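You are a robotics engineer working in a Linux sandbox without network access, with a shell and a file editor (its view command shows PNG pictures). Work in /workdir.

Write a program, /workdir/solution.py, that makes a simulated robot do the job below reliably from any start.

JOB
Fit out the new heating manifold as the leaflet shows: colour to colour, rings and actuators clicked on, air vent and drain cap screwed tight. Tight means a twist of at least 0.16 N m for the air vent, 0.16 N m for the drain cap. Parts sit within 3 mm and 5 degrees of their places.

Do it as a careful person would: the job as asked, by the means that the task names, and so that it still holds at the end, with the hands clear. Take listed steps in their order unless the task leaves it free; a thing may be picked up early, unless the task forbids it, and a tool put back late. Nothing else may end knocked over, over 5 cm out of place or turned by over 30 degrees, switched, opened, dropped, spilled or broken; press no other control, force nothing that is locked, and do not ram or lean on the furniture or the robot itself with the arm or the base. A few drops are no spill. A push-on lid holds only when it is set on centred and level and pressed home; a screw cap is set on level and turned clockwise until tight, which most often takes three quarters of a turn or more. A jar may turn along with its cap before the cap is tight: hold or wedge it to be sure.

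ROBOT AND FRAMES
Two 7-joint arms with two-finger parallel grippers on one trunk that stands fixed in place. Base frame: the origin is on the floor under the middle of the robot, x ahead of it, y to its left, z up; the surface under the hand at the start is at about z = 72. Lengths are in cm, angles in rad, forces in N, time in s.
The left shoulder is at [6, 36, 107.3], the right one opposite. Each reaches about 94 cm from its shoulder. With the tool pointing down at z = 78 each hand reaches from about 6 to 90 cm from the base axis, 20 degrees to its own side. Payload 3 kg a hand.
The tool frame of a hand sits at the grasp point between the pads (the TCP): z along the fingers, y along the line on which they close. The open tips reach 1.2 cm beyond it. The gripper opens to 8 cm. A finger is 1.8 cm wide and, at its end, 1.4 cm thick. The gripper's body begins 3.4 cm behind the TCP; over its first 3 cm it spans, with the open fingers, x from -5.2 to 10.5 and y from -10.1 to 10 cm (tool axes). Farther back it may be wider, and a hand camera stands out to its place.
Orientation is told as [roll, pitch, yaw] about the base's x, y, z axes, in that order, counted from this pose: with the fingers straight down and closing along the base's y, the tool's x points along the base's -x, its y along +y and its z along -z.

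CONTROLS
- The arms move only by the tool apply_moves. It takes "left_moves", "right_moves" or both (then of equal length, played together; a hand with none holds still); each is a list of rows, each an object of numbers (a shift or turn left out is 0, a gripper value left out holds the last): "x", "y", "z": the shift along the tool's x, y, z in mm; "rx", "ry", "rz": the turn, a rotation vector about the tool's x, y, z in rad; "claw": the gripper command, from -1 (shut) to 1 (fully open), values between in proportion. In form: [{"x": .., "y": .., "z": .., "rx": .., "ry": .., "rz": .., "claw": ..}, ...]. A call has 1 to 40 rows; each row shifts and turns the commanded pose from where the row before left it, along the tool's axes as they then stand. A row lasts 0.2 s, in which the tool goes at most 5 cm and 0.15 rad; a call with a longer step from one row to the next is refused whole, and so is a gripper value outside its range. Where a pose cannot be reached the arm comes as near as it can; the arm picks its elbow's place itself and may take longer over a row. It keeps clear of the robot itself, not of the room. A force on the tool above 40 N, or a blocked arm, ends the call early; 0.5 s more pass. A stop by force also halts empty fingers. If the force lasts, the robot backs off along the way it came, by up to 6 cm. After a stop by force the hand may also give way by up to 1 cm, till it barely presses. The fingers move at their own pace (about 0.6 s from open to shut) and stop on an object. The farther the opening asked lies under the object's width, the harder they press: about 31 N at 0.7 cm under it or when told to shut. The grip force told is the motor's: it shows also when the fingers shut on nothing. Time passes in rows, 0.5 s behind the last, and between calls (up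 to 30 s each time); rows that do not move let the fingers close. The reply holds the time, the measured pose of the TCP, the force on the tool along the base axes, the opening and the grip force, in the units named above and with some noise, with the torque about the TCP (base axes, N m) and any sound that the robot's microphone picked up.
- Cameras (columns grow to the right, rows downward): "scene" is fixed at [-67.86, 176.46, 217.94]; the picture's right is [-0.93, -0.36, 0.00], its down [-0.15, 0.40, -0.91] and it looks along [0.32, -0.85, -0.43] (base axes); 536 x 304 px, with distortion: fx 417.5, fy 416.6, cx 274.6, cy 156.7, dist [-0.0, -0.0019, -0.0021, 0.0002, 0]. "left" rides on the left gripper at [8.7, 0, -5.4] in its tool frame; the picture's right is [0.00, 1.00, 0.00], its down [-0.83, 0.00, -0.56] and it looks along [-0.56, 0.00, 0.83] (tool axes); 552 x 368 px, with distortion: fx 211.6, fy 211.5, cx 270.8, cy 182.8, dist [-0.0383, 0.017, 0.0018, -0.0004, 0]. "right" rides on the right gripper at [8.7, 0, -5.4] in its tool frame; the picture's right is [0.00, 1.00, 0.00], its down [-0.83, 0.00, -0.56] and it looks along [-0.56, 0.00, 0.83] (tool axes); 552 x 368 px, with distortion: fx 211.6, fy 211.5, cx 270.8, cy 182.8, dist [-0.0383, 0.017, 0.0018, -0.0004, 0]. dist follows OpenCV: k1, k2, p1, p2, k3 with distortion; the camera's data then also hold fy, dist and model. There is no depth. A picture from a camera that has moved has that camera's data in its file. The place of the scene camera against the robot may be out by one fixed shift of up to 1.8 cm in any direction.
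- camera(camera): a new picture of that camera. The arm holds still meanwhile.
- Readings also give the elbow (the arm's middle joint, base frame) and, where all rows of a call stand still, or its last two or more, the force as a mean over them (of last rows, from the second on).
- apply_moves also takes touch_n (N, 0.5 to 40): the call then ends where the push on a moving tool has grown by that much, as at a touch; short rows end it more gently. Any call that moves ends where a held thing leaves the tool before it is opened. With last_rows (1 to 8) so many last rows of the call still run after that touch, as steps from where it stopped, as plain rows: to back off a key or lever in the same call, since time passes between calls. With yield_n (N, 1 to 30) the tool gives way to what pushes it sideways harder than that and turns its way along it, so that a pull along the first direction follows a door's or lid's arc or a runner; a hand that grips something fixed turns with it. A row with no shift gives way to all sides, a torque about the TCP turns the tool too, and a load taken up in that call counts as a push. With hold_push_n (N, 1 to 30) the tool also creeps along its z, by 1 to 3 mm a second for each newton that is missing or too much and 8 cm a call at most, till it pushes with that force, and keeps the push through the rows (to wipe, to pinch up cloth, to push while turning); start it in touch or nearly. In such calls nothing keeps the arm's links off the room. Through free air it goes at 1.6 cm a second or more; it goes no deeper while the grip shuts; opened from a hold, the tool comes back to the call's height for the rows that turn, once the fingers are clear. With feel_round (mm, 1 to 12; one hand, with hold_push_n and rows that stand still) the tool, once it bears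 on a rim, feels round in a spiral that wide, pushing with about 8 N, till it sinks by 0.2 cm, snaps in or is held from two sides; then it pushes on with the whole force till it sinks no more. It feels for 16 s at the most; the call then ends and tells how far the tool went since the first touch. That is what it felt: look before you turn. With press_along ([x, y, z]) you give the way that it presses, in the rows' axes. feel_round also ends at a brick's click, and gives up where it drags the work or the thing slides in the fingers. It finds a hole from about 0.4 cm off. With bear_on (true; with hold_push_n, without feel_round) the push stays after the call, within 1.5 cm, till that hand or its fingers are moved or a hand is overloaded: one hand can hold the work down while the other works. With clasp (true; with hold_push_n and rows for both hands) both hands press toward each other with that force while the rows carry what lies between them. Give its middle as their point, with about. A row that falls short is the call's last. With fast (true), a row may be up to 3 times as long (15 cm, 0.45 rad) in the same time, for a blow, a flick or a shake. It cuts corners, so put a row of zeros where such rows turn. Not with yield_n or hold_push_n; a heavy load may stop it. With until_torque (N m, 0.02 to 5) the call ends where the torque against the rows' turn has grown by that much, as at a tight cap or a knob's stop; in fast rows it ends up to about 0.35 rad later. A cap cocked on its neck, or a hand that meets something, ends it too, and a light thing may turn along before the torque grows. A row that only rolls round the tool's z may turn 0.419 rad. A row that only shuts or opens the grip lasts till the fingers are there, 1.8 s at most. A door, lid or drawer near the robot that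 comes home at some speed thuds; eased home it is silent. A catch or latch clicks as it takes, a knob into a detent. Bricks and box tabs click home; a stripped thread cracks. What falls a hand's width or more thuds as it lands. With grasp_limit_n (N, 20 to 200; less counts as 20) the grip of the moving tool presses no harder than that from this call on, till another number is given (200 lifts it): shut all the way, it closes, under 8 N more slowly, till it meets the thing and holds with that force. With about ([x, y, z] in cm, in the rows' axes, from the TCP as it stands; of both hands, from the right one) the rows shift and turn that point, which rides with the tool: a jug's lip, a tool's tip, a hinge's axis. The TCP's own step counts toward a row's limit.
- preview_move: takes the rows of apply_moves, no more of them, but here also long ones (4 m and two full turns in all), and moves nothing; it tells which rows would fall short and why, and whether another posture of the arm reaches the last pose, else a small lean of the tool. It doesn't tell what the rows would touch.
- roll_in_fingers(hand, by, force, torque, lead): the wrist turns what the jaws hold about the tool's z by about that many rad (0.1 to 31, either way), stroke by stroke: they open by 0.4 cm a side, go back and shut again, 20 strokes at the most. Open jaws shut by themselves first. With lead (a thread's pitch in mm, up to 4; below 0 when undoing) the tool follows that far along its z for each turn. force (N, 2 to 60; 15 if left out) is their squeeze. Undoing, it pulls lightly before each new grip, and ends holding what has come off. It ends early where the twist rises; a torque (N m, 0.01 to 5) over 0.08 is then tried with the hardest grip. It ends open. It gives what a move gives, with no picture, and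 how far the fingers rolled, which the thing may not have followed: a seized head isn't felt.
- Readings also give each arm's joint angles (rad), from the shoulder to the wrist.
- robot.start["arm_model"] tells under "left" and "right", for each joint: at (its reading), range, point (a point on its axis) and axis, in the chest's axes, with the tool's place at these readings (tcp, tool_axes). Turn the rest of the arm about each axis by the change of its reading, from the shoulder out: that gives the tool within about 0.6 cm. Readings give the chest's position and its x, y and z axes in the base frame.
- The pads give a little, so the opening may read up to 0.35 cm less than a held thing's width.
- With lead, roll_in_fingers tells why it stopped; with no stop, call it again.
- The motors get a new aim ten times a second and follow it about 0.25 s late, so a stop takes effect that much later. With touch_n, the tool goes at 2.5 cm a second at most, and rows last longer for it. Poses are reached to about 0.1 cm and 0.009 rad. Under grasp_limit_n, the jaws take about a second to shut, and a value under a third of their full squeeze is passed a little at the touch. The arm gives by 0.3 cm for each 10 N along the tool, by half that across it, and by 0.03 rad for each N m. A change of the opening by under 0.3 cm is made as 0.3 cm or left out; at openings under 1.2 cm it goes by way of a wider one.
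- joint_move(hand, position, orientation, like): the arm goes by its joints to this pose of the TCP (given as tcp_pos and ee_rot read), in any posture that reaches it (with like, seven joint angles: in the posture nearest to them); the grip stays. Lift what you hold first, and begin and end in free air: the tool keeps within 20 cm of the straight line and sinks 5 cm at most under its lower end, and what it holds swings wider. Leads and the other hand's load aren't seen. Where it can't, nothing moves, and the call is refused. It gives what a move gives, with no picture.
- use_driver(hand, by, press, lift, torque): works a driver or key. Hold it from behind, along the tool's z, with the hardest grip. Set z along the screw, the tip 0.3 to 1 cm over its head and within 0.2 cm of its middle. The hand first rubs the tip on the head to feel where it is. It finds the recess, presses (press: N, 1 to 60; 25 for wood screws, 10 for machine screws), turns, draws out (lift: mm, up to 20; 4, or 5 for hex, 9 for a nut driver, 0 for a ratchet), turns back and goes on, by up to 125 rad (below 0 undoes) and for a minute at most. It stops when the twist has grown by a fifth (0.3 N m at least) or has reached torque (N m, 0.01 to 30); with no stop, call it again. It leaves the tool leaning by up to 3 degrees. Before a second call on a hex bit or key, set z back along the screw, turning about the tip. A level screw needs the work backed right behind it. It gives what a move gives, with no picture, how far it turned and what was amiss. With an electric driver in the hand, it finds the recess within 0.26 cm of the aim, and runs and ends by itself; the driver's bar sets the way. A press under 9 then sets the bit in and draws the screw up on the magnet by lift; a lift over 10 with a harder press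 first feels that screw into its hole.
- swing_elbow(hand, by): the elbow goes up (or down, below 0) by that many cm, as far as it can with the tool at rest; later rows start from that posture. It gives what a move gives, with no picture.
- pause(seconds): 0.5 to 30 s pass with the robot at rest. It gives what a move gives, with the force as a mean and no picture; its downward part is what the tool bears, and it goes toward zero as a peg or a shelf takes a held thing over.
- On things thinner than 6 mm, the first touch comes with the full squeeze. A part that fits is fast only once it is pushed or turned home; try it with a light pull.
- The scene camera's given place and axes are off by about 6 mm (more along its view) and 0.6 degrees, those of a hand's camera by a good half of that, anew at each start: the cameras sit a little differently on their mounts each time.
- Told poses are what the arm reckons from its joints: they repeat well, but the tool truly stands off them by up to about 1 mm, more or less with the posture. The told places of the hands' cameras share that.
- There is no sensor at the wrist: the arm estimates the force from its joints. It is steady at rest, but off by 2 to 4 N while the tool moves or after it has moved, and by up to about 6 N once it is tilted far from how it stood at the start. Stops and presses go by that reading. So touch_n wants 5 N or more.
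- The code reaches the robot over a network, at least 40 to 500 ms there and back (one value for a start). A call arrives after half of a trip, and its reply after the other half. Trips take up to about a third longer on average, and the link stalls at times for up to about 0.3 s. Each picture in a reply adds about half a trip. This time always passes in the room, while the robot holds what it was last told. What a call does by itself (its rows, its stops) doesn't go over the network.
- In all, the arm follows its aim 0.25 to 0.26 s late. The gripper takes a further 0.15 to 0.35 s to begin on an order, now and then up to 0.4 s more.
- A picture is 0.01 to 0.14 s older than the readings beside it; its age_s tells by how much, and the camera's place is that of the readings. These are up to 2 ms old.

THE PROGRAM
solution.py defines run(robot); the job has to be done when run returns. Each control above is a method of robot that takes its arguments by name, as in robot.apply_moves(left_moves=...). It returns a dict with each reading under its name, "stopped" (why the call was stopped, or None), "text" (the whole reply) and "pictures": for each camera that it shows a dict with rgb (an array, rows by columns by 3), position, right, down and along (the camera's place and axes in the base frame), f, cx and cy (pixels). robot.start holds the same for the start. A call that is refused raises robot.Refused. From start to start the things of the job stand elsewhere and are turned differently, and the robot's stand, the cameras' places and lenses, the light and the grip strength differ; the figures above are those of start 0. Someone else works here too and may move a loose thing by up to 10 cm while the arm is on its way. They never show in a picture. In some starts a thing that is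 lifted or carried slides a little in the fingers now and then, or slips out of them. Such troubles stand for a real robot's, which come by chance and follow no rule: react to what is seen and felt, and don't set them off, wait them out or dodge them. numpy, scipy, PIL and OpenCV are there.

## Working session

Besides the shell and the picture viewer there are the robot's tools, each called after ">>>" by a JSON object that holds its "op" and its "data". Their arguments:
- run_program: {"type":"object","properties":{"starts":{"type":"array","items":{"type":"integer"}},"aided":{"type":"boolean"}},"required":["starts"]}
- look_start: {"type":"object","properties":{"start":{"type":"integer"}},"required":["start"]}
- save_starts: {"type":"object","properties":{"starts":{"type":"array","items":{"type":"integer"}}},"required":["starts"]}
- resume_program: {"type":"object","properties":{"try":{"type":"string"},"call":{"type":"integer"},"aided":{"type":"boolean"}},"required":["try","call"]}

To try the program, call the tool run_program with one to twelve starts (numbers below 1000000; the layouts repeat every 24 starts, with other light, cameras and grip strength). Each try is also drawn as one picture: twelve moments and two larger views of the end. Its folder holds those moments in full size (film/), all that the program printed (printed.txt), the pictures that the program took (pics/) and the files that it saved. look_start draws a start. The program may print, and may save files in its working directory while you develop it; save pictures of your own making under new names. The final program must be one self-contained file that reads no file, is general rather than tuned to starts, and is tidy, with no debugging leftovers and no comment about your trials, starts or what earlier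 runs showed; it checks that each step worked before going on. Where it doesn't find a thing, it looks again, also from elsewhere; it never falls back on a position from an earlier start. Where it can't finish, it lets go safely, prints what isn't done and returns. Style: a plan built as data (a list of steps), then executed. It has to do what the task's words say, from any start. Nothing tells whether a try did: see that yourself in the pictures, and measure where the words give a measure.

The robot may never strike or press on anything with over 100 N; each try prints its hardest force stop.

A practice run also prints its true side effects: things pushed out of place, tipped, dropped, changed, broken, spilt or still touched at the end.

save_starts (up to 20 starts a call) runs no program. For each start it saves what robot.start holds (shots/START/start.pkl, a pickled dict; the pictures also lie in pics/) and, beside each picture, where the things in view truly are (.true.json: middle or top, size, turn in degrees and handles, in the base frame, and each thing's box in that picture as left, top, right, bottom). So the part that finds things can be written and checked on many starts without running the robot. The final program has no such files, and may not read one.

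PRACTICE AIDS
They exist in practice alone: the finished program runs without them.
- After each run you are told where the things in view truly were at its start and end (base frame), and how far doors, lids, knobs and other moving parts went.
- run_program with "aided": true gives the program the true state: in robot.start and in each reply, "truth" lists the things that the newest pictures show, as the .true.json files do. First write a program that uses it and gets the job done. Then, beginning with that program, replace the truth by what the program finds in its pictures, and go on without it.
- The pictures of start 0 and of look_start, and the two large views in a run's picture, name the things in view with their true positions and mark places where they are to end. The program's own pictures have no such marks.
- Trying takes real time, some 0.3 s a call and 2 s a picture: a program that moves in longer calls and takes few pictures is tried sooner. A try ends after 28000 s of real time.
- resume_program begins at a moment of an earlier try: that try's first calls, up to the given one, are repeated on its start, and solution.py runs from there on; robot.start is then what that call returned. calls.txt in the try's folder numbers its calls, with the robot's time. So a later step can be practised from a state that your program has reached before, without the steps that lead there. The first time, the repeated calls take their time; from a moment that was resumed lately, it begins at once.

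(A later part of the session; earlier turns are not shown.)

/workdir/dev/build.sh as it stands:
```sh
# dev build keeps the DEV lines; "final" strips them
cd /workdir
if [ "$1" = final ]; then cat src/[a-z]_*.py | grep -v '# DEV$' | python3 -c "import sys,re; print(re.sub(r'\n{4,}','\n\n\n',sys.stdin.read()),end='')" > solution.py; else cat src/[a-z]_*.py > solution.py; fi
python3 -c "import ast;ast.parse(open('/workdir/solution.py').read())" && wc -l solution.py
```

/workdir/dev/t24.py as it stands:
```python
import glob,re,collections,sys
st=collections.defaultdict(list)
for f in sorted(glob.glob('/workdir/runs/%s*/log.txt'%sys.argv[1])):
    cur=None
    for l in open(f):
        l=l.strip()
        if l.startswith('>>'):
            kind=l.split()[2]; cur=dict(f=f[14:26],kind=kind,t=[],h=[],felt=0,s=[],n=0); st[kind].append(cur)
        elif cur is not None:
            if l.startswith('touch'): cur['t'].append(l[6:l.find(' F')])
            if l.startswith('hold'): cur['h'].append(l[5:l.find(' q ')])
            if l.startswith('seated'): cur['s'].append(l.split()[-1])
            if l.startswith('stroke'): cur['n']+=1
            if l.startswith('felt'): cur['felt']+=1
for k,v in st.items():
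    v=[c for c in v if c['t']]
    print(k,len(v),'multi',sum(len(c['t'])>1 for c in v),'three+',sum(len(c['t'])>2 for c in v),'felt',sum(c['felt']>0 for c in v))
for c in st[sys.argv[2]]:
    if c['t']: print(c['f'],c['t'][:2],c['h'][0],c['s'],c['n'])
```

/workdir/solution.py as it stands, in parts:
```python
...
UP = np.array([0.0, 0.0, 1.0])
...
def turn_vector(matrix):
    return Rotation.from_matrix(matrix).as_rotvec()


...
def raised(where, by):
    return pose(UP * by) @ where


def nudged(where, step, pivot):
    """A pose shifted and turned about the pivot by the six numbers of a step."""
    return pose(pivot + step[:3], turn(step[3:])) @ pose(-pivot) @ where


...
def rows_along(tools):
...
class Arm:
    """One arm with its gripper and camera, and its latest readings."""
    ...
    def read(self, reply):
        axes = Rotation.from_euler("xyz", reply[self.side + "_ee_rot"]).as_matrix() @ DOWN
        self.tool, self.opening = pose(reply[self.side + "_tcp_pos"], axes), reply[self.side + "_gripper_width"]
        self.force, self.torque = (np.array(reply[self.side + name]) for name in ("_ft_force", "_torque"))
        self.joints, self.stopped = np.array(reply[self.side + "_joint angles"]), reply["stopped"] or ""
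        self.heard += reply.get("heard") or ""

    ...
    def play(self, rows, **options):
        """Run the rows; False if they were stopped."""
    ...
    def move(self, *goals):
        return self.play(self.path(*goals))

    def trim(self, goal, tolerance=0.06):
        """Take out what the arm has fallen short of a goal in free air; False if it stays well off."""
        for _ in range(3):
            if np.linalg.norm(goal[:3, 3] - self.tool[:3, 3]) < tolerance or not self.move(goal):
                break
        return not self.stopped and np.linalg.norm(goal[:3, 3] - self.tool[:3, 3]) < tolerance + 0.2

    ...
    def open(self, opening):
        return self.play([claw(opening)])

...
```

```bash
cd /workdir && for s in 52 55; do grep -B5 -A0 "did not close" runs/026_start$s/log.txt | cut -c1-220; done;  grep -B5 -A0 "did not close" runs/024_start37/log.txt | cut -c1-220; grep -B3 -A5 "have moved" runs/026_start65/log.txt runs/026_start53/log.txt -h | cut -c1-160; cd dev; python3 t24.py 026 vent | cut -c1-150
```

```text
   outline 0.74 [0. 0. 0.]
   seated 0.25 proud 0.01
   >> red actuator right [ 65.27 -35.57  74.78] set down [ 70.28 -35.55  72.9 ] 7.6 lean 37.5 52.5 calls 678
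   pick 0.87 0.88 shift [0.09 0.23 0.  ] tilt [0. 0. 0.] q [ 0.03  0.56 -0.03  2.43 -0.03 -0.5   0.04]
   no grip [0.14 0.   1.05] 
   !! red actuator the fingers did not close on the red actuator [ 63.7  -35.35  76.23] calls 689
   seated 0.05 proud -0.05
   >> valve insert left [91.15 24.4  73.55] fit [ 74.74 -12.95  77.3 ] 4.06 lean 22.5 22.5 calls 649
   pick 0.66 0.64 shift [-0.09  0.15  0.  ] tilt [0. 0. 0.] q [ 0.09  1.24  0.08  0.89 -0.09  0.62 -0.02]
   grip 0.0 of 1.95 off [-0.02 -0.04  0.01] F [-0.3 -1.7  0.4]
   no grip [-0.02 -0.05  0.01] 
   !! valve insert the fingers did not close on the valve insert [90.74 24.54 75.25] calls 660
--
   survey [78.76 -5.49 72.9 ] missing []
     new valve insert [91.91 18.81 73.55] 0.0 [2.82 0.55]
   >> valve insert left [91.91 18.81 73.55] set down [67.31 -5.47 72.9 ] 8.8 lean 45.0 45.0 calls 691
   pick 0.88 0.86 shift [ 0.02 -0.14  0.  ] tilt [0. 0. 0.] q [-0.05  1.3   0.33  1.02 -0.76  0.11 -2.76]
   no grip [ 0.09 -0.01  0.62] stopped in row 2 (left hand): the force on the tool changed by as much as was asked; the commanded pose now lies on the row's line, as far along as the tool got
   !! valve insert the fingers did not close on the valve insert [91.48 18.81 75.68] calls 701
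   outline 0.62 [-0.01 -0.02  0.  ]
   seated 0.84 proud -0.04
   >> red thermometer left [83.73 45.35 73.39] fit [82.92 17.8  77.28] 1.22 lean 9.65 15.0 calls 714
   pick 0.85 0.83 shift [-0.05 -0.02 -0.02] tilt [0.18 0.02 0.02] q [-0.4   1.15  0.54  1.06 -0.76  1.06 -1.85]
   no grip [-0.49  0.    2.85] 
   !! red thermometer the fingers did not close on the red thermometer [83.28 44.96 77.51] calls 726
   seated 0.73 proud -0.04
   >> locking ring left [82.98 35.98 73.7 ] fit [82.87  6.95 78.9 ] 1.67 lean 15.0 15.0 calls 392
   pick -0.98 0.01 shift [ 0.   -0.01  0.  ] tilt [0. 0. 0.] q [-0.26  0.97  0.31  1.38 -0.12  0.64 -0.73]
   !! locking ring things have moved near the locking ring [82.8  36.12 80.98] calls 396
   outline 0.77 [ 0.02 -0.02  0.  ]
   on seat? locking ring [-0.76  0.24] 0.51
   survey [78.89  4.44 72.9 ] missing []
     new locking ring [75.33 34.49 73.7 ] 0.0 [5.86 0.78]
   >> locking ring left [75.33 34.49 73.7 ] fit [82.89  6.94 78.9 ] 1.66 lean 15.0 15.0 calls 427
--
   seated 0.86 proud -0.03
   >> valve insert left [67.45 22.5  74.45] fit [74.82  7.04 77.3 ] 0.82 lean 0.26 0.26 calls 466
   pick -0.98 0.0 shift [-0.01 -0.01  0.  ] tilt [0. 0. 0.] q [ 0.3   0.63 -0.09  1.9   0.09  0.62 -0.73]
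   !! valve insert things have moved near the valve insert [67.44 22.56 80.81] calls 472
   outline 0.74 [ 0.02 -0.03  0.  ]
   on seat? valve insert [-0.06  0.3 ] -0.37
   survey [78.8  -0.51 72.9 ] missing []
     new valve insert [66.57 15.25 74.45] 0.0 [3.27 0.72]
   >> valve insert left [66.57 15.25 74.45] fit [74.82  7.   77.3 ] 0.65 lean 0.26 0.26 calls 503
actuator 40 multi 2 three+ 1 felt 0
cap 12 multi 1 three+ 0 felt 0
vent 11 multi 0 three+ 0 felt 0
meter 40 multi 0 three+ 0 felt 0
ring 40 multi 0 three+ 0 felt 0
insert 40 multi 3 three+ 2 felt 0
thermometer 20 multi 1 three+ 0 felt 0
026_start50/ ['5.54 [-0.05  0.03]'] 0.66 shift [-0.04  0.06 -0.03] tilt [-0.01  0.02] ['-0.05'] 11
026_start51/ ['5.51 [ 0.   -0.02]'] 0.6 shift [ 0.02  0.12 -0.08] tilt [-0.02  0.01] ['-0.1'] 12
026_start52/ ['5.52 [ 0.01 -0.04]'] 0.52 shift [0.03 0.15 0.07] tilt [ 0.   -0.02] ['-0.15'] 11
026_start53/ ['5.46 [-0.05 -0.04]'] 0.56 shift [ 0.04  0.2  -0.04] tilt [-0.02  0.  ] ['-0.11'] 11
026_start55/ ['5.5 [-0.01  0.01]'] 0.37 shift [-0.04  0.17 -0.04] tilt [0.02 0.  ] ['-0.12'] 11
026_start56/ ['5.54 [-0.09  0.  ]'] 0.44 shift [ 0.01  0.14 -0.01] tilt [0. 0.] ['-0.12'] 10
026_start59/ ['5.53 [ 0.02 -0.07]'] 0.54 shift [ 0.1   0.09 -0.01] tilt [ 0.01 -0.02] ['-0.12'] 11
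026_start64/ ['5.53 [-0.02 -0.11]'] 0.44 shift [-0.06  0.12  0.  ] tilt [0.01 0.  ] ['-0.14'] 11
026_start65/ ['5.47 [0.03 0.11]'] 0.61 shift [ 0.05  0.19 -0.11] tilt [0.01 0.04] ['-0.11'] 11
026_start66/ ['5.56 [-0.02 -0.04]'] 0.55 shift [-0.02  0.05  0.03] tilt [ 0.   -0.01] ['-0.12'] 11
026_start78/ ['5.55 [0.03 0.09]'] 0.62 shift [-0.01  0.09  0.02] tilt [0.   0.01] ['-0.06'] 12
```

```bash
cd /workdir && grep -v "  new" runs/026_start78/log.txt | cut -c1-140 | head -60; grep ">>" runs/026_start78/log.txt | cut -c1-150 | head -14
```

```text
   on seat? drain cap [-0.72  0.41] -0.56
   survey [78.82  4.51 72.9 ] missing []
   >> yellow actuator right [ 61.25 -24.62  74.78] set down [63.31  7.47 72.9 ] 7.29 lean 37.5 52.5 calls 30
   pick 0.95 0.92 shift [0.02 0.01 0.  ] tilt [0. 0. 0.] q [0.07 0.75 0.04 1.64 0.3  1.34 0.39]
   grip 3.76 of 3.7 off [ 0.01 -0.01 -0.01] F [0.2 1.4 0.1]
   hold 0.0 shift [0.03 0.04 0.03] tilt [-0.01  0.  ] q [ 1.61  1.26 -0.98  1.83  0.08  0.06  1.34]
   down [0.02 0.12 0.04]  F [2.5 0.5 3. ]
   >> drain cap right [ 68.42 -26.02  73.8 ] fit [74.85 -9.   77.95] 0.83 lean 7.5 7.5 calls 46
   pick 0.84 0.89 shift [0.01 0.09 0.  ] tilt [0. 0. 0.] q [ 0.5   0.69 -0.34  1.82  0.16  0.74 -1.08]
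   bore 0.86 1.0197453 0.06881529
   grip 2.72 of 2.68 off [-0.01 -0.01  0.06] F [1.  0.5 0.3]
   hold 0.9 shift [-0.04 -0.04 -0.05] tilt [0. 0.] q [ 0.51  0.92 -0.14  1.35 -0.02  0.87 -1.66]
   outline 0.73 [-0.06  0.05  0.  ]
   touch 5.55 [-0.04 -0.02] F [-0.4  0.6  2.5] 
   stroke 0 -0.08 T 0.29 open 0.27 twist 0.02 F [ 5.7  5.1 -0.9] [ 0.8  2.3 -0.4] False 
   stroke 1 -0.24 T 0.04 open 0.04 twist 0.0 F [5.2 2.1 0.3] [0.4 0.9 0.3] False 
   stroke 2 -0.21 T 0.01 open 0.01 twist 0.0 F [ 0.7  2.5 -0.1] [ 0.9  2.1 -0.3] False 
   stroke 3 -0.36 T 0.09 open 0.06 twist 0.03 F [ 6.7  5.  -0.1] [0.9 2.3 0. ] False 
   stroke 4 -0.3 T 0.2 open 0.2 twist 0.0 F [1.1 1.1 0.9] [0.8 0.9 0.9] False 
   stroke 5 -0.35 T -0.08 open -0.01 twist -0.07 F [ 1.1  1.8 -1.5] [ 0.  -0.9  2. ] False 
   stroke 6 -0.73 T 0.13 open 0.21 twist -0.08 F [ 2.5  1.  -3.8] [0.9 2.  0.9] False 
   stroke 7 -0.51 T 0.19 open 0.2 twist -0.01 F [ 5.6  3.9 -0.1] [ 0.9  1.5 -0.1] False 
   stroke 8 -0.44 T 0.22 open 0.13 twist 0.09 F [ 1.7  3.6 -3.2] [-0.1  1.2 -1. ] False 
   stroke 9 -0.51 T 0.11 open 0.0 twist 0.11 F [ 0.9  0.  -0.4] [ 0.7  0.5 -0.4] False 
   stroke 10 -0.58 T 0.24 open 0.04 twist 0.2 F [2.4 2.1 0.6] [2.1 1.7 0.4] False 
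   stroke 11 -0.63 T 0.14 open -0.03 twist 0.17 F [0.7 3.8 0.8] [ 0.3  2.2 -0.2] False 
   stroke 12 -0.57 T 0.12 open 0.01 twist 0.11 F [-2.6  1.5  1.8] [1.  1.7 0.6] False 
   stroke 13 -0.61 T 0.19 open 0.05 twist 0.14 F [-0.1  3.5  0.3] [0.8 1.  1. ] False 
   stroke 14 -0.56 T 0.15 open -0.01 twist 0.16 F [0.4 4.3 0.1] [1.2 0.9 0.2] False 
   stroke 15 -0.58 T 0.05 open -0.09 twist 0.14 F [-1.8  2.5  0.3] [0.1 1.1 0.7] False 
   stroke 16 -0.6 T 0.05 open 0.19 twist -0.14 F [-1.   2.6  0.5] [-0.4  1.2  0.6] True 
   stroke 17 -0.59 T 0.17 open 0.18 twist -0.01 F [0.9 0.6 0.7] [1.6 1.1 0.6] True 
   outline 0.68 [0.11 0.05 0.  ]
   seated 0.83 proud -0.04
   >> drain cap right [74.86 -8.91 78.81] fit [74.85 -8.89 77.95] 0.18 lean 0.26 0.26 calls 179
   grip 2.72 of 2.68 off [-0.06 -0.06  0.04] F [-3.  -0.6  1.9]
   stroke 0 -0.08 T 0.04 open 0.04 twist 0.0 F [0.1 2.2 0.6] [0.7 2.8 0.1] True 
   stroke 1 -0.1 T 0.19 open 0.05 twist 0.14 F [0.5 0.2 0.1] [0.8 0.1 0.1] False 
   stroke 2 -0.11 T 0.24 open 0.12 twist 0.12 F [0.3 0.6 0.8] [0.2 1.  0.8] False 
   stroke 3 -0.16 T 0.1 open 0.13 twist -0.03 F [0.5 0.2 1.1] [1.  0.1 0.2] True 
   stroke 4 -0.07 T 0.32 open 0.24 twist 0.08 F [ 3.9 -2.6  0.2] [ 1.3 -0.5  0.5] False 
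   stroke 5 -0.08 T 0.04 open 0.14 twist -0.1 F [3.3 1.  0.7] [3.  1.5 1. ] True 
   stroke 6 -0.14 T 0.29 open 0.14 twist 0.15 F [ 2.7  0.6 -1. ] [ 2.5  0.9 -1.2] False 
   stroke 7 -0.09 T 0.22 open 0.09 twist 0.13 F [ 0.6  0.6 -1.1] [ 1.2  0.9 -1.2] False 
   stroke 8 -0.1 T 0.23 open 0.09 twist 0.14 F [0.3 0.8 0. ] [1.3 1.3 0.5] False 
   stroke 9 -0.1 T 0.22 open 0.1 twist 0.12 F [ 1.6  1.4 -0.5] [1.4 1.5 0.3] False 
   stroke 10 -0.09 T 0.09 open 0.12 twist -0.03 F [1.1 0.9 0.2] [1.7 1.2 0.1] True 
   stroke 11 -0.1 T 0.29 open 0.14 twist 0.15 F [-1.2  0.2  1. ] [-0.4  0.8  0.8] False 
   stroke 12 -0.09 T 0.34 open 0.18 twist 0.16 F [0.6 0.  0.3] [ 1.3  0.  -0.1] False 
   stroke 13 -0.12 T 0.38 open 0.25 twist 0.13 F [1.6 1.5 0. ] [ 1.7  1.7 -0.2] False 
   stroke 14 -0.12 T 0.14 open 0.17 twist -0.03 F [ 0.4 -0.2  1.3] [1.5 0.3 1.1] True 
   stroke 15 -0.04 T 0.27 open 0.1 twist 0.17 F [ 2.5 -1.2  0.6] [ 0.9  1.  -0.1] False 
   stroke 16 -0.08 T 0.07 open 0.22 twist -0.15 F [ 1.2  1.9 -0.2] [ 0.5  1.7 -0.4] True 
   stroke 17 -0.08 T 0.32 open 0.18 twist 0.14 F [ 0.5  0.6 -0.7] [ 0.8  0.7 -0.9] False 
   outline 0.74 [ 0.05 -0.03  0.  ]
   seated 0.81 proud -0.02
   >> drain cap right [74.86 -8.92 78.83] fit [74.87 -8.91 77.95] 0.18 lean 0.26 0.26 calls 298
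   grip 2.72 of 2.68 off [-0.08  0.   -0.06] F [-0.7 -0.1  0.8]
   stroke 0 -0.02 T 0.36 open 0.21 twist 0.15 F [ 3.1 -1.3  1.1] [1.4 1.1 0.7] False 
   stroke 1 -0.07 T 0.13 open 0.01 twist 0.12 F [-1.4 -0.7  0.5] [ 0.7  0.2 -0.2] False 
   >> yellow actuator right [ 61.25 -24.62  74.78] set down [63.31  7.47 72.9 ] 7.29 lean 37.5 52.5 calls 30
   >> drain cap right [ 68.42 -26.02  73.8 ] fit [74.85 -9.   77.95] 0.83 lean 7.5 7.5 calls 46
   >> drain cap right [74.86 -8.91 78.81] fit [74.85 -8.89 77.95] 0.18 lean 0.26 0.26 calls 179
   >> drain cap right [74.86 -8.92 78.83] fit [74.87 -8.91 77.95] 0.18 lean 0.26 0.26 calls 298
   >> drain cap right [74.82 -8.87 78.84] fit [74.83 -8.85 77.95] 0.18 lean 0.26 0.26 calls 412
   >> drain cap right [74.85 -8.85 78.83] fit [74.86 -8.83 77.95] 0.18 lean 0.26 0.26 calls 539
   >> air vent right [ 74.72 -23.68  74.43] set down [ 76.98 -24.07  74.43] 18.92 lean 15.0 15.0 calls 599
   >> air vent right [ 74.37 -24.51  74.43] set down [67.68 -3.8  74.43] 10.91 lean 15.0 15.0 calls 614
   >> air vent left [65.4  -4.99 74.43] set down [ 67.35 -11.52  72.9 ] 6.73 lean 45.0 45.0 calls 627
   >> air vent left [65.53 -5.37 74.43] set down [ 67.35 -11.52  72.9 ] 6.72 lean 45.01 45.0 calls 633
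   >> air vent right [ 67.35 -11.54  75.53] fit [82.8  -8.91 77.95] 2.84 lean 22.5 22.5 calls 646
   >> flow meter left [67.    2.02 75.75] fit [82.99 11.99 77.3 ] 0.69 lean 7.5 7.5 calls 743
   >> flow meter left [ 71.43 -18.01  75.75] fit [82.93  7.01 77.3 ] 2.05 lean 22.5 22.5 calls 769
   >> flow meter right [ 78.23 -18.02  75.75] fit [82.88  1.97 77.3 ] 1.93 lean 22.5 22.5 calls 795
```

```bash
cd /workdir && grep -n "new valve" runs/026_start55/log.txt; awk '/>> valve insert/{f=1} f' runs/026_start55/log.txt | cut -c1-170 | head -66
```

```text
17:     new valve insert [82.35 16.38 74.45] 0.0 [3.5  0.67]
18:     new valve insert [90.01 19.74 73.55] 0.0 [3.46 0.68]
19:     new valve insert [82.2  21.03 74.45] 0.0 [3.26 0.64]
22:     new valve insert [91.15 24.4  73.55] 0.0 [2.89 0.54]
223:     new valve insert [91.91 18.81 73.55] 0.0 [2.82 0.55]
231:     new valve insert [91.93 18.8  73.55] 0.0 [2.74 0.53]
   >> valve insert left [82.2  21.03 74.45] fit [74.78  2.02 77.3 ] 1.08 lean 0.26 0.26 calls 510
   pick 0.75 0.52 shift [0.08 0.08 0.  ] tilt [0. 0. 0.] q [ 0.06  1.1   0.22  1.03 -0.23  1.03 -0.74]
   grip 2.18 of 1.95 off [ 0.04  0.01 -0.02] F [-1.1 -1.4  2.2]
   hold 0.36 shift [ 0.1   0.05 -0.01] tilt [ 0.01 -0.01] q [ 0.28  1.03  0.28  1.12 -0.29  1.03 -0.72]
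   outline 0.59 [0.05 0.09 0.  ]
   touch 5.3 [ 0.07 -0.07] F [ 0.6 -0.6  1.2] 
   press -0.83 load [-0.3  0.1 21. ] sent [-0.29  0.12 -2.15] 
   pressed 0.07 21.0
   outline 0.63 [ 0.   -0.04  0.  ]
   seated 0.15 proud 0.22
   >> valve insert left [74.84  2.07 79.07] push [74.85  2.08 77.3 ] 0.12 lean 0.26 0.26 calls 543
   press -0.17 load [-1.1  0.3 28.5] sent [-0.32  0.18 -2.1 ] 
   pushed -0.04 28.5 [ 0.   -0.01]
   outline 0.59 [0.   0.02 0.  ]
   seated 0.13 proud 0.12
   >> valve insert left [82.35 16.38 74.45] fit [74.81 -2.9  77.3 ] 1.42 lean 7.5 7.5 calls 562
   pick 0.67 0.59 shift [0.01 0.1  0.  ] tilt [0. 0. 0.] q [ 0.09  1.07  0.23  1.13 -0.16  0.85 -0.6 ]
   grip 2.18 of 1.95 off [ 0.    0.02 -0.02] F [ 0.5 -1.   2.8]
   hold 0.35 shift [0.07 0.01 0.  ] tilt [0.03 0.  ] q [ 0.3   1.07  0.32  1.07 -0.23  0.95 -0.73]
   outline 0.69 [0.01 0.01 0.  ]
   touch 5.26 [0.   0.01] F [-1.3 -1.4  2.8] 
   press -1.0 load [-0.3  0.6 22.2] sent [-0.36  0.21 -2.75] 
   pressed -0.14 22.2
   outline 0.74 [ 0.   -0.06  0.  ]
   seated 0.14 proud 0.08
   >> valve insert left [90.01 19.74 73.55] fit [74.78 -7.95 77.3 ] 4.06 lean 22.5 22.5 calls 592
   pick 0.73 0.68 shift [-0.05  0.11  0.  ] tilt [0. 0. 0.] q [ 0.15  1.22  0.06  0.92 -0.06  0.62 -0.02]
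   grip 1.91 of 1.95 off [-0.04  0.02  0.02] F [-0.9 -0.2  1.4]
   hold 0.49 shift [ 0.14 -0.01  0.05] tilt [0.04 0.02] q [ 0.3   1.04  0.35  1.25 -0.16  0.56 -0.49]
   outline 0.72 [0.02 0.01 0.  ]
   touch 5.87 [0.02 0.05] F [-0.1 -1.1  2.3] 
   touch 5.75 [-0.03  0.08] F [-0.5 -0.4  0.8] 
   hold 0.48 shift [ 0.   -0.06 -0.12] tilt [0.01 0.  ] q [ 0.31  1.02  0.33  1.28 -0.18  0.52 -0.48]
   outline 0.73 [-0.06  0.02  0.  ]
   touch 5.46 [-0.04 -0.01] F [ 0.6 -0.1  1.7] 
   press -1.13 load [ 0.1 -0.3 21.1] sent [-0.43  0.25 -2.75] 
   pressed -0.07 21.1
   outline 0.7 [ 0.   -0.02  0.  ]
   seated 0.15 proud 0.25
   >> valve insert right [74.73 -7.93 79.1 ] push [74.75 -7.92 77.3 ] 0.12 lean 0.26 0.26 calls 629
   press -0.09 load [-2.5 -0.1 28.3] sent [-0.38 -0.15 -1.95] 
   pushed -0.11 28.3 [0.03 0.05]
   outline 0.71 [ 0.   -0.01  0.  ]
   seated 0.05 proud -0.05
   >> valve insert left [91.15 24.4  73.55] fit [ 74.74 -12.95  77.3 ] 4.06 lean 22.5 22.5 calls 649
   pick 0.66 0.64 shift [-0.09  0.15  0.  ] tilt [0. 0. 0.] q [ 0.09  1.24  0.08  0.89 -0.09  0.62 -0.02]
   grip 0.0 of 1.95 off [-0.02 -0.04  0.01] F [-0.3 -1.7  0.4]
   no grip [-0.02 -0.05  0.01] 
   !! valve insert the fingers did not close on the valve insert [90.74 24.54 75.25] calls 660
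   outline 0.7 [-0.01 -0.02  0.  ]
   on seat? valve insert [-0.1   0.23] -0.17
   survey [78.76 -5.49 72.9 ] missing []
     new valve insert [91.91 18.81 73.55] 0.0 [2.82 0.55]
   >> valve insert left [91.91 18.81 73.55] set down [67.31 -5.47 72.9 ] 8.8 lean 45.0 45.0 calls 691
   pick 0.88 0.86 shift [ 0.02 -0.14  0.  ] tilt [0. 0. 0.] q [-0.05  1.3   0.33  1.02 -0.76  0.11 -2.76]
   no grip [ 0.09 -0.01  0.62] stopped in row 2 (left hand): the force on the tool changed by as much as was asked; the commanded pose now lies on the row's line, as far 
   !! valve insert the fingers did not close on the valve insert [91.48 18.81 75.68] calls 701
   outline 0.7 [0.   0.01 0.  ]
   on seat? valve insert [-0.11  0.26] -0.1
   survey [78.76 -5.47 72.9 ] missing []
     new valve insert [91.93 18.8  73.55] 0.0 [2.74 0.53]
   >> valve insert left [91.93 18.8  73.55] set down [67.31 -5.47 72.9 ] 7.56 lean 30.0 30.0 calls 731
   pick 0.62 0.52 shift [-0.13  0.11  0.  ] tilt [0. 0. 0.] q [ 0.2   1.25 -0.01  0.91  0.22  0.48 -0.35]
   grip 1.95 of 1.95 off [ 0.    0.   -0.11] F [-0.3 -0.9  2.5]
   hold 0.34 shift [0.22 0.   0.09] tilt [ 0.01 -0.04] q [ 0.64  0.88 -0.01  1.76  0.25 -0.01 -0.22]
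   down [ 0.02  0.02 -0.05]  F [-0.7 -1.5  4.7]
```

```bash
cd /workdir && sed -n 178,190p runs/026_start78/calls.txt | tr '\n' ';'; bash dev/build.sh && cat >> solution.py <<'E'


def run(robot):
    arm = Arm.__new__(Arm); arm.robot, arm.side, arm.heard = robot, "right", ""; arm.read(robot.start)
    print(arm.tool[:3, 3].round(2), arm.opening, robot.start["right_finger_force"])
    start = arm.tool
    def stroke(grip, limit, step):
        arm.open(3.9); arm.move(start); arm.trim(start, 0.04)
        t0 = arm.torque[2]
        if grip: arm.open(0)
        t1 = arm.torque[2]
        arc = [nudged(start, np.r_[0, 0, 0, -UP * step * k], start[:3, 3]) for k in range(1, 13)]
        arm.play(rows_along([arm.tool] + arc), until_torque=limit)
        turned = -turn_vector(arm.tool[:3, :3] @ start[:3, :3].T)[2]
        print("grip" if grip else "free", limit, step, "T", t0, t1, arm.torque[2], "turned %.2f" % turned, arm.stopped[:100])
    for limit in (0.1, 0.15, 0.2, 0.3, 0.4):
        stroke(False, limit, 0.13)
    for limit in (0.2, 0.3, 0.4, 0.5, 0.6, 0.7, 0.8):
        stroke(True, limit, 0.13)
    for limit in (0.3, 0.4, 0.5, 0.6):
        stroke(True, limit, 0.03)
    for torque in (0.2, 0.3, 0.4, 0.6):
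        arm.open(3.9); arm.move(start); arm.trim(start, 0.04)
        r = robot.roll_in_fingers(hand="right", by=1.5, force=60, torque=torque, lead=0.01); arm.read(r)
        print(torque, r["stopped"], r["text"][:330].replace("\n", " | "))
    arm.open(3.9); arm.move(raised(arm.tool, 6))
E
```

```text
178 369.8 s apply_moves;179 369.9 s camera;180 370.6 s preview_move;181 370.7 s preview_move;182 375.2 s apply_moves;183 376.2 s apply_moves;184 377.1 s apply_moves;185 378.7 s apply_moves;186 379.9 s apply_moves;187 385.8 s apply_moves;188 387.0 s apply_moves;189 390.2 s apply_moves;190 391.4 s apply_moves;1715 solution.py
```

>>> {"op": "resume_program", "data": {"try": "026_start78", "call": 185}}

```text
start 78: the program ran to its end; ended at 577 s after 105 calls; force stops 0; side effects: none; picture: runs/027_start78/film.png
truly, at the start (base frame, cm): valve insert middle [65.8, 31.7, 74.4], turned 80.0 degrees; flow meter middle [67.0, 2.0, 75.7], turned 177.0 degrees; valve insert middle [82.4, 26.1, 74.4], turned 156.0 degrees; flow meter middle [71.4, -18.0, 75.7], turned -90.0 degrees; valve insert middle [78.2, 28.0, 74.4], turned -90.0 degrees; flow meter middle [78.2, -18.0, 75.7], turned -90.0 degrees; valve insert middle [91.5, 33.9, 73.5], turned 136.0 degrees; flow meter middle [83.6, -27.0, 75.7], turned 41.0 degrees; blue thermometer middle [71.4, 41.6, 74.3], turned -90.0 degrees; red thermometer middle [85.3, 41.5, 74.3], turned 178.0 degrees; red actuator middle [77.8, -33.3, 74.8], turned 40.0 degrees; locking ring middle [63.7, 36.9, 73.7], turned -171.0 degrees; yellow actuator middle [61.3, -24.6, 74.8], turned -13.0 degrees; locking ring middle [79.4, 35.3, 73.7], turned -177.0 degrees; green actuator middle [85.0, -31.6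, 75.5], turned -90.0 degrees; locking ring middle [88.0, 29.2, 73.7], turned 178.0 degrees
truly, at the end (base frame, cm): valve insert middle [65.9, 31.7, 74.4], turned 80.0 degrees; flow meter middle [67.1, 2.0, 75.7], turned 177.0 degrees; valve insert middle [82.5, 26.1, 74.4], turned 157.0 degrees; flow meter middle [71.5, -18.0, 75.7], turned -90.0 degrees; valve insert middle [78.3, 28.0, 74.4], turned -90.0 degrees; flow meter middle [78.3, -18.0, 75.7], turned -90.0 degrees; valve insert middle [91.5, 33.9, 73.5], turned 136.0 degrees; flow meter middle [83.7, -27.0, 75.7], turned 41.0 degrees; blue thermometer middle [71.5, 41.6, 74.3], turned -90.0 degrees; red thermometer middle [85.4, 41.5, 74.3], turned 178.0 degrees; red actuator middle [78.1, -33.6, 74.8], turned -48.0 degrees; locking ring middle [63.8, 36.9, 73.7], turned -171.0 degrees; yellow actuator middle [63.3, 7.6, 75.5], turned 172.0 degrees; locking ring middle [79.5, 35.3, 73.7], turned -177.0 degrees; green actuator middle [85.1, -31.6, 75.5], turned -90.0 degrees; locking ring middle [88.1, 29.2, 73.7], turned 178.0 degrees
3 T 0.11 0.1 0.02 turned 0.18 stopped in row 3 (right hand): the torque grew by the amount asked; the commanded pose is now the me
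grip 0.4 0.13 T 0.0 -0.02 -0.08 turned 0.25 stopped in row 3 (right hand): the torque grew by the amount asked; the commanded pose is now the me
grip 0.5 0.13 T 0.07 0.01 0.03 turned 0.35 stopped in row 4 (right hand): the torque grew by the amount asked; the commanded pose is now the me
grip 0.6 0.13 T 0.06 0.04 0.2 turned 1.56 
grip 0.7 0.13 T 0.22 0.23 0.25 turned 1.56 
grip 0.8 0.13 T 0.13 0.14 0.14 turned 1.56 
grip 0.3 0.03 T 0.04 0.04 -0.1 turned 0.03 stopped in row 3 (right hand): the torque grew by the amount asked; the commanded pose is now the me
grip 0.4 0.03 T 0.05 0.05 0.08 turned 0.35 stopped in row 12 (right hand): the torque grew by the amount asked; the commanded pose is now the m
grip 0.5 0.03 T 0.04 0.07 0.41 turned 0.35 
grip 0.6 0.03 T 0.08 0.07 0.41 turned 0.35 
0.2 the twist at the wrist rose to the torque asked for t: 527.9 | left_tcp_pos: [66.04, 48.0, 99.99] | left_ee_rot: [-0.003, 0.0, -0.005] | left_ft_force: [0.0, 0.9, -0.7] | left_mean force: [-0.04, 0.89, -0.68] | left_torque: [0.04, 0.03, -0.02] | left_gripper_width: 8.0 | left_finger_force: 0.1 | left_joint angles: [-0.124, 0.262, -0.08, 1.913, 0.03, 0.967, -0.222] | left_elbow: [21.91, 38.61, 135.
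0.3 the twist at the wrist rose to the torque asked for t: 545.9 | left_tcp_pos: [66.04, 48.0, 99.99] | left_ee_rot: [-0.003, 0.0, -0.005] | left_ft_force: [-0.5, 0.7, -0.6] | left_mean force: [-0.57, 0.71, -0.56] | left_torque: [0.01, 0.05, 0.11] | left_gripper_width: 8.0 | left_finger_force: 0.0 | left_joint angles: [-0.124, 0.262, -0.08, 1.913, 0.03, 0.967, -0.222] | left_elbow: [21.91, 38.61, 135.
0.4 the twist at the wrist rose to the torque asked for t: 562.4 | left_tcp_pos: [66.04, 48.01, 99.99] | left_ee_rot: [-0.003, 0.0, -0.005] | left_ft_force: [-0.6, 0.8, -0.5] | left_mean force: [-0.65, 0.73, -0.45] | left_torque: [0.01, 0.04, 0.1] | left_gripper_width: 8.0 | left_finger_force: 0.2 | left_joint angles: [-0.124, 0.262, -0.08, 1.913, 0.03, 0.967, -0.222] | left_elbow: [21.91, 38.61, 135.
0.6 None t: 575.0 | left_tcp_pos: [66.04, 48.01, 99.99] | left_ee_rot: [-0.003, 0.0, -0.005] | left_ft_force: [-0.5, 0.7, 1.0] | left_mean force: [-0.53, 0.83, 0.42] | left_torque: [-0.09, -0.05, 0.13] | left_gripper_width: 8.0 | left_finger_force: 0.0 | left_joint angles: [-0.124, 0.262, -0.08, 1.913, 0.03, 0.967, -0.222] | left_elbow: [21.91, 38.61, 135
```

```bash
cd /workdir && head -9 runs/027_start78/printed.txt | cut -c1-140
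```

```text
[74.86 -8.86 79.58] 3.86 0.0
free 0.1 0.13 T 0.12 0.12 0.17 turned 0.42 stopped in row 4 (right hand): the torque grew by the amount asked; the commanded pose is now the
free 0.15 0.13 T 0.21 0.21 -0.01 turned 1.56 
free 0.2 0.13 T 0.1 0.1 0.22 turned 1.56 
free 0.3 0.13 T 0.19 0.19 0.06 turned 1.56 
free 0.4 0.13 T 0.07 0.07 0.04 turned 1.57 
grip 0.2 0.13 T 0.03 0.03 0.03 turned 0.17 stopped in row 3 (right hand): the torque grew by the amount asked; the commanded pose is now the
grip 0.3 0.13 T 0.11 0.1 0.02 turned 0.18 stopped in row 3 (right hand): the torque grew by the amount asked; the commanded pose is now the 
grip 0.4 0.13 T 0.0 -0.02 -0.08 turned 0.25 stopped in row 3 (right hand): the torque grew by the amount asked; the commanded pose is now th
```

```bash
cd /workdir && ls && wc -l src/*.py && cat src/f_arm.py
```

```text
dev
pics
runs
shots
solution.py
src
start0
tmp
  159 src/a_solids.py
  149 src/b_models.py
  228 src/c_vision.py
  227 src/d_world.py
  366 src/e_planner.py
  123 src/f_arm.py
  463 src/g_fitter.py
 1715 total


# ---------------------------------------------------------------- moving

class Trouble(Exception):
    """Something went wrong that a fresh look and another attempt may mend."""


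def between(side, start, goal, step=3.5, count=None):
    """Tool poses from start to goal, turning the way round that the last joint allows."""
    ends = []
    for tool in (start, goal):
        axes = tool[:3, :3] @ DOWN
        yaw = math.atan2(axes[1, 0] - axes[0, 1], axes[0, 0] + axes[1, 1])
        yaw += 2 * np.pi * round((bearing(side, tool[:3, 3]) + posture(side, tool)[2] - yaw) / (2 * np.pi))
        ends.append(np.r_[tool[:3, 3], turn_vector(axes @ turn(-UP * yaw)), yaw])
    count = count or 1 + int(max(np.linalg.norm(ends[1][:3] - ends[0][:3]) / step,
                                 np.linalg.norm(ends[1][3:] - ends[0][3:]) / 0.13))
    return np.array([pose(at[:3], turn(at[3:6]) @ turn(UP * at[6]) @ DOWN) for at in np.linspace(*ends, count + 1)])


def rows_along(tools):
    rows = []
    for before, after in zip(tools, tools[1:]):
        step = np.linalg.inv(before) @ after
        rows.append(dict(zip(("x", "y", "z", "rx", "ry", "rz"),
                             np.r_[10 * step[:3, 3], turn_vector(step[:3, :3])].tolist())))
    return rows


def claw(opening):
    return {"claw": float(np.clip(opening / 4 - 1, -1, 1))}


class Arm:
    """One arm with its gripper and camera, and its latest readings."""

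    def __init__(self, robot, side):
        self.robot, self.side = robot, side
        self.heard = ""      # sounds since this was last emptied
        self.read(robot.start)
        self.camera = Camera(np.linalg.inv(self.tool) @ camera_pose(robot.start["pictures"][side]))

    def read(self, reply):
        axes = Rotation.from_euler("xyz", reply[self.side + "_ee_rot"]).as_matrix() @ DOWN
        self.tool, self.opening = pose(reply[self.side + "_tcp_pos"], axes), reply[self.side + "_gripper_width"]
        self.force, self.torque = (np.array(reply[self.side + name]) for name in ("_ft_force", "_torque"))
        self.joints, self.stopped = np.array(reply[self.side + "_joint angles"]), reply["stopped"] or ""
        self.heard += reply.get("heard") or ""

    @property
    def downward(self):
        """Straight down, in the tool's axes."""
        return (-self.tool[2, :3]).tolist()

    @property
    def is_twisted(self):
        """Whether the elbow has wandered far from its place over the line from shoulder to wrist."""
        return abs(self.joints[2]) > 0.9

    def untwist(self):
        """Bring the elbow back up, with the tool ending where it is."""
        swing = -SIGNS[self.side] * bearing(self.side, self.tool[:3, 3])
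        self.read(self.robot.joint_move(hand=self.side, position=self.tool[:3, 3].tolist(),
                                        orientation=Rotation.from_matrix(self.tool[:3, :3] @ DOWN).as_euler("xyz").tolist(),
                                        like=[swing, 0.15, 0, 2.0, 0, 1.0, swing]))

    def play(self, rows, **options):
        """Run the rows; False if they were stopped."""
        for start in range(0, len(rows), 40):
            self.read(self.robot.apply_moves(**{self.side + "_moves": rows[start:start + 40]}, **options))
            if "left the tool" in self.stopped:
                raise Trouble("the part slipped out of the fingers")
            if self.stopped:
                return False
        return True

    def path(self, *goals):
        """The rows that lead through the goals; a goal given twice makes a halt."""
        tools = [self.tool]
        for goal in goals:
            tools += list(between(self.side, tools[-1], goal)[1:])
        return rows_along(tools)

    def move(self, *goals):
        return self.play(self.path(*goals))

    def trim(self, goal, tolerance=0.06):
        """Take out what the arm has fallen short of a goal in free air; False if it stays well off."""
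        for _ in range(3):
            if np.linalg.norm(goal[:3, 3] - self.tool[:3, 3]) < tolerance or not self.move(goal):
                break
        return not self.stopped and np.linalg.norm(goal[:3, 3] - self.tool[:3, 3]) < tolerance + 0.2

    def shift(self, by):
        return self.play(rows_along([self.tool, pose(by) @ self.tool]))

    def ease_to(self, goal, step=0.5, touch=9, tries=1):
        """Go straight to the goal; False if something was met. More tries go on past a touch that is not felt again."""
        for _ in range(tries):
            before = self.tool[:3, 3]
            if self.play(rows_along(between(self.side, self.tool, goal, step)), touch_n=touch):
                return True
            if min(np.linalg.norm(self.tool[:3, 3] - point) for point in (before, goal[:3, 3])) < 0.3:
                break
        return False

    def open(self, opening):
        return self.play([claw(opening)])

    def reaches(self, *goals):
        tools = [self.tool]
        for goal in goals:
            tools += list(between(self.side, tools[-1], goal, count=4)[1:])
        return "fall short" not in self.robot.preview_move(**{self.side + "_moves": rows_along(tools)})["text"]

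    def picture(self):
        return self.robot.camera(camera=self.side)["pictures"][self.side]

    def look(self):
        self.last = self.picture()  # DEV
        return View(self.last, self.camera, self.opening)  # DEV
        return View(self.picture(), self.camera, self.opening)
```

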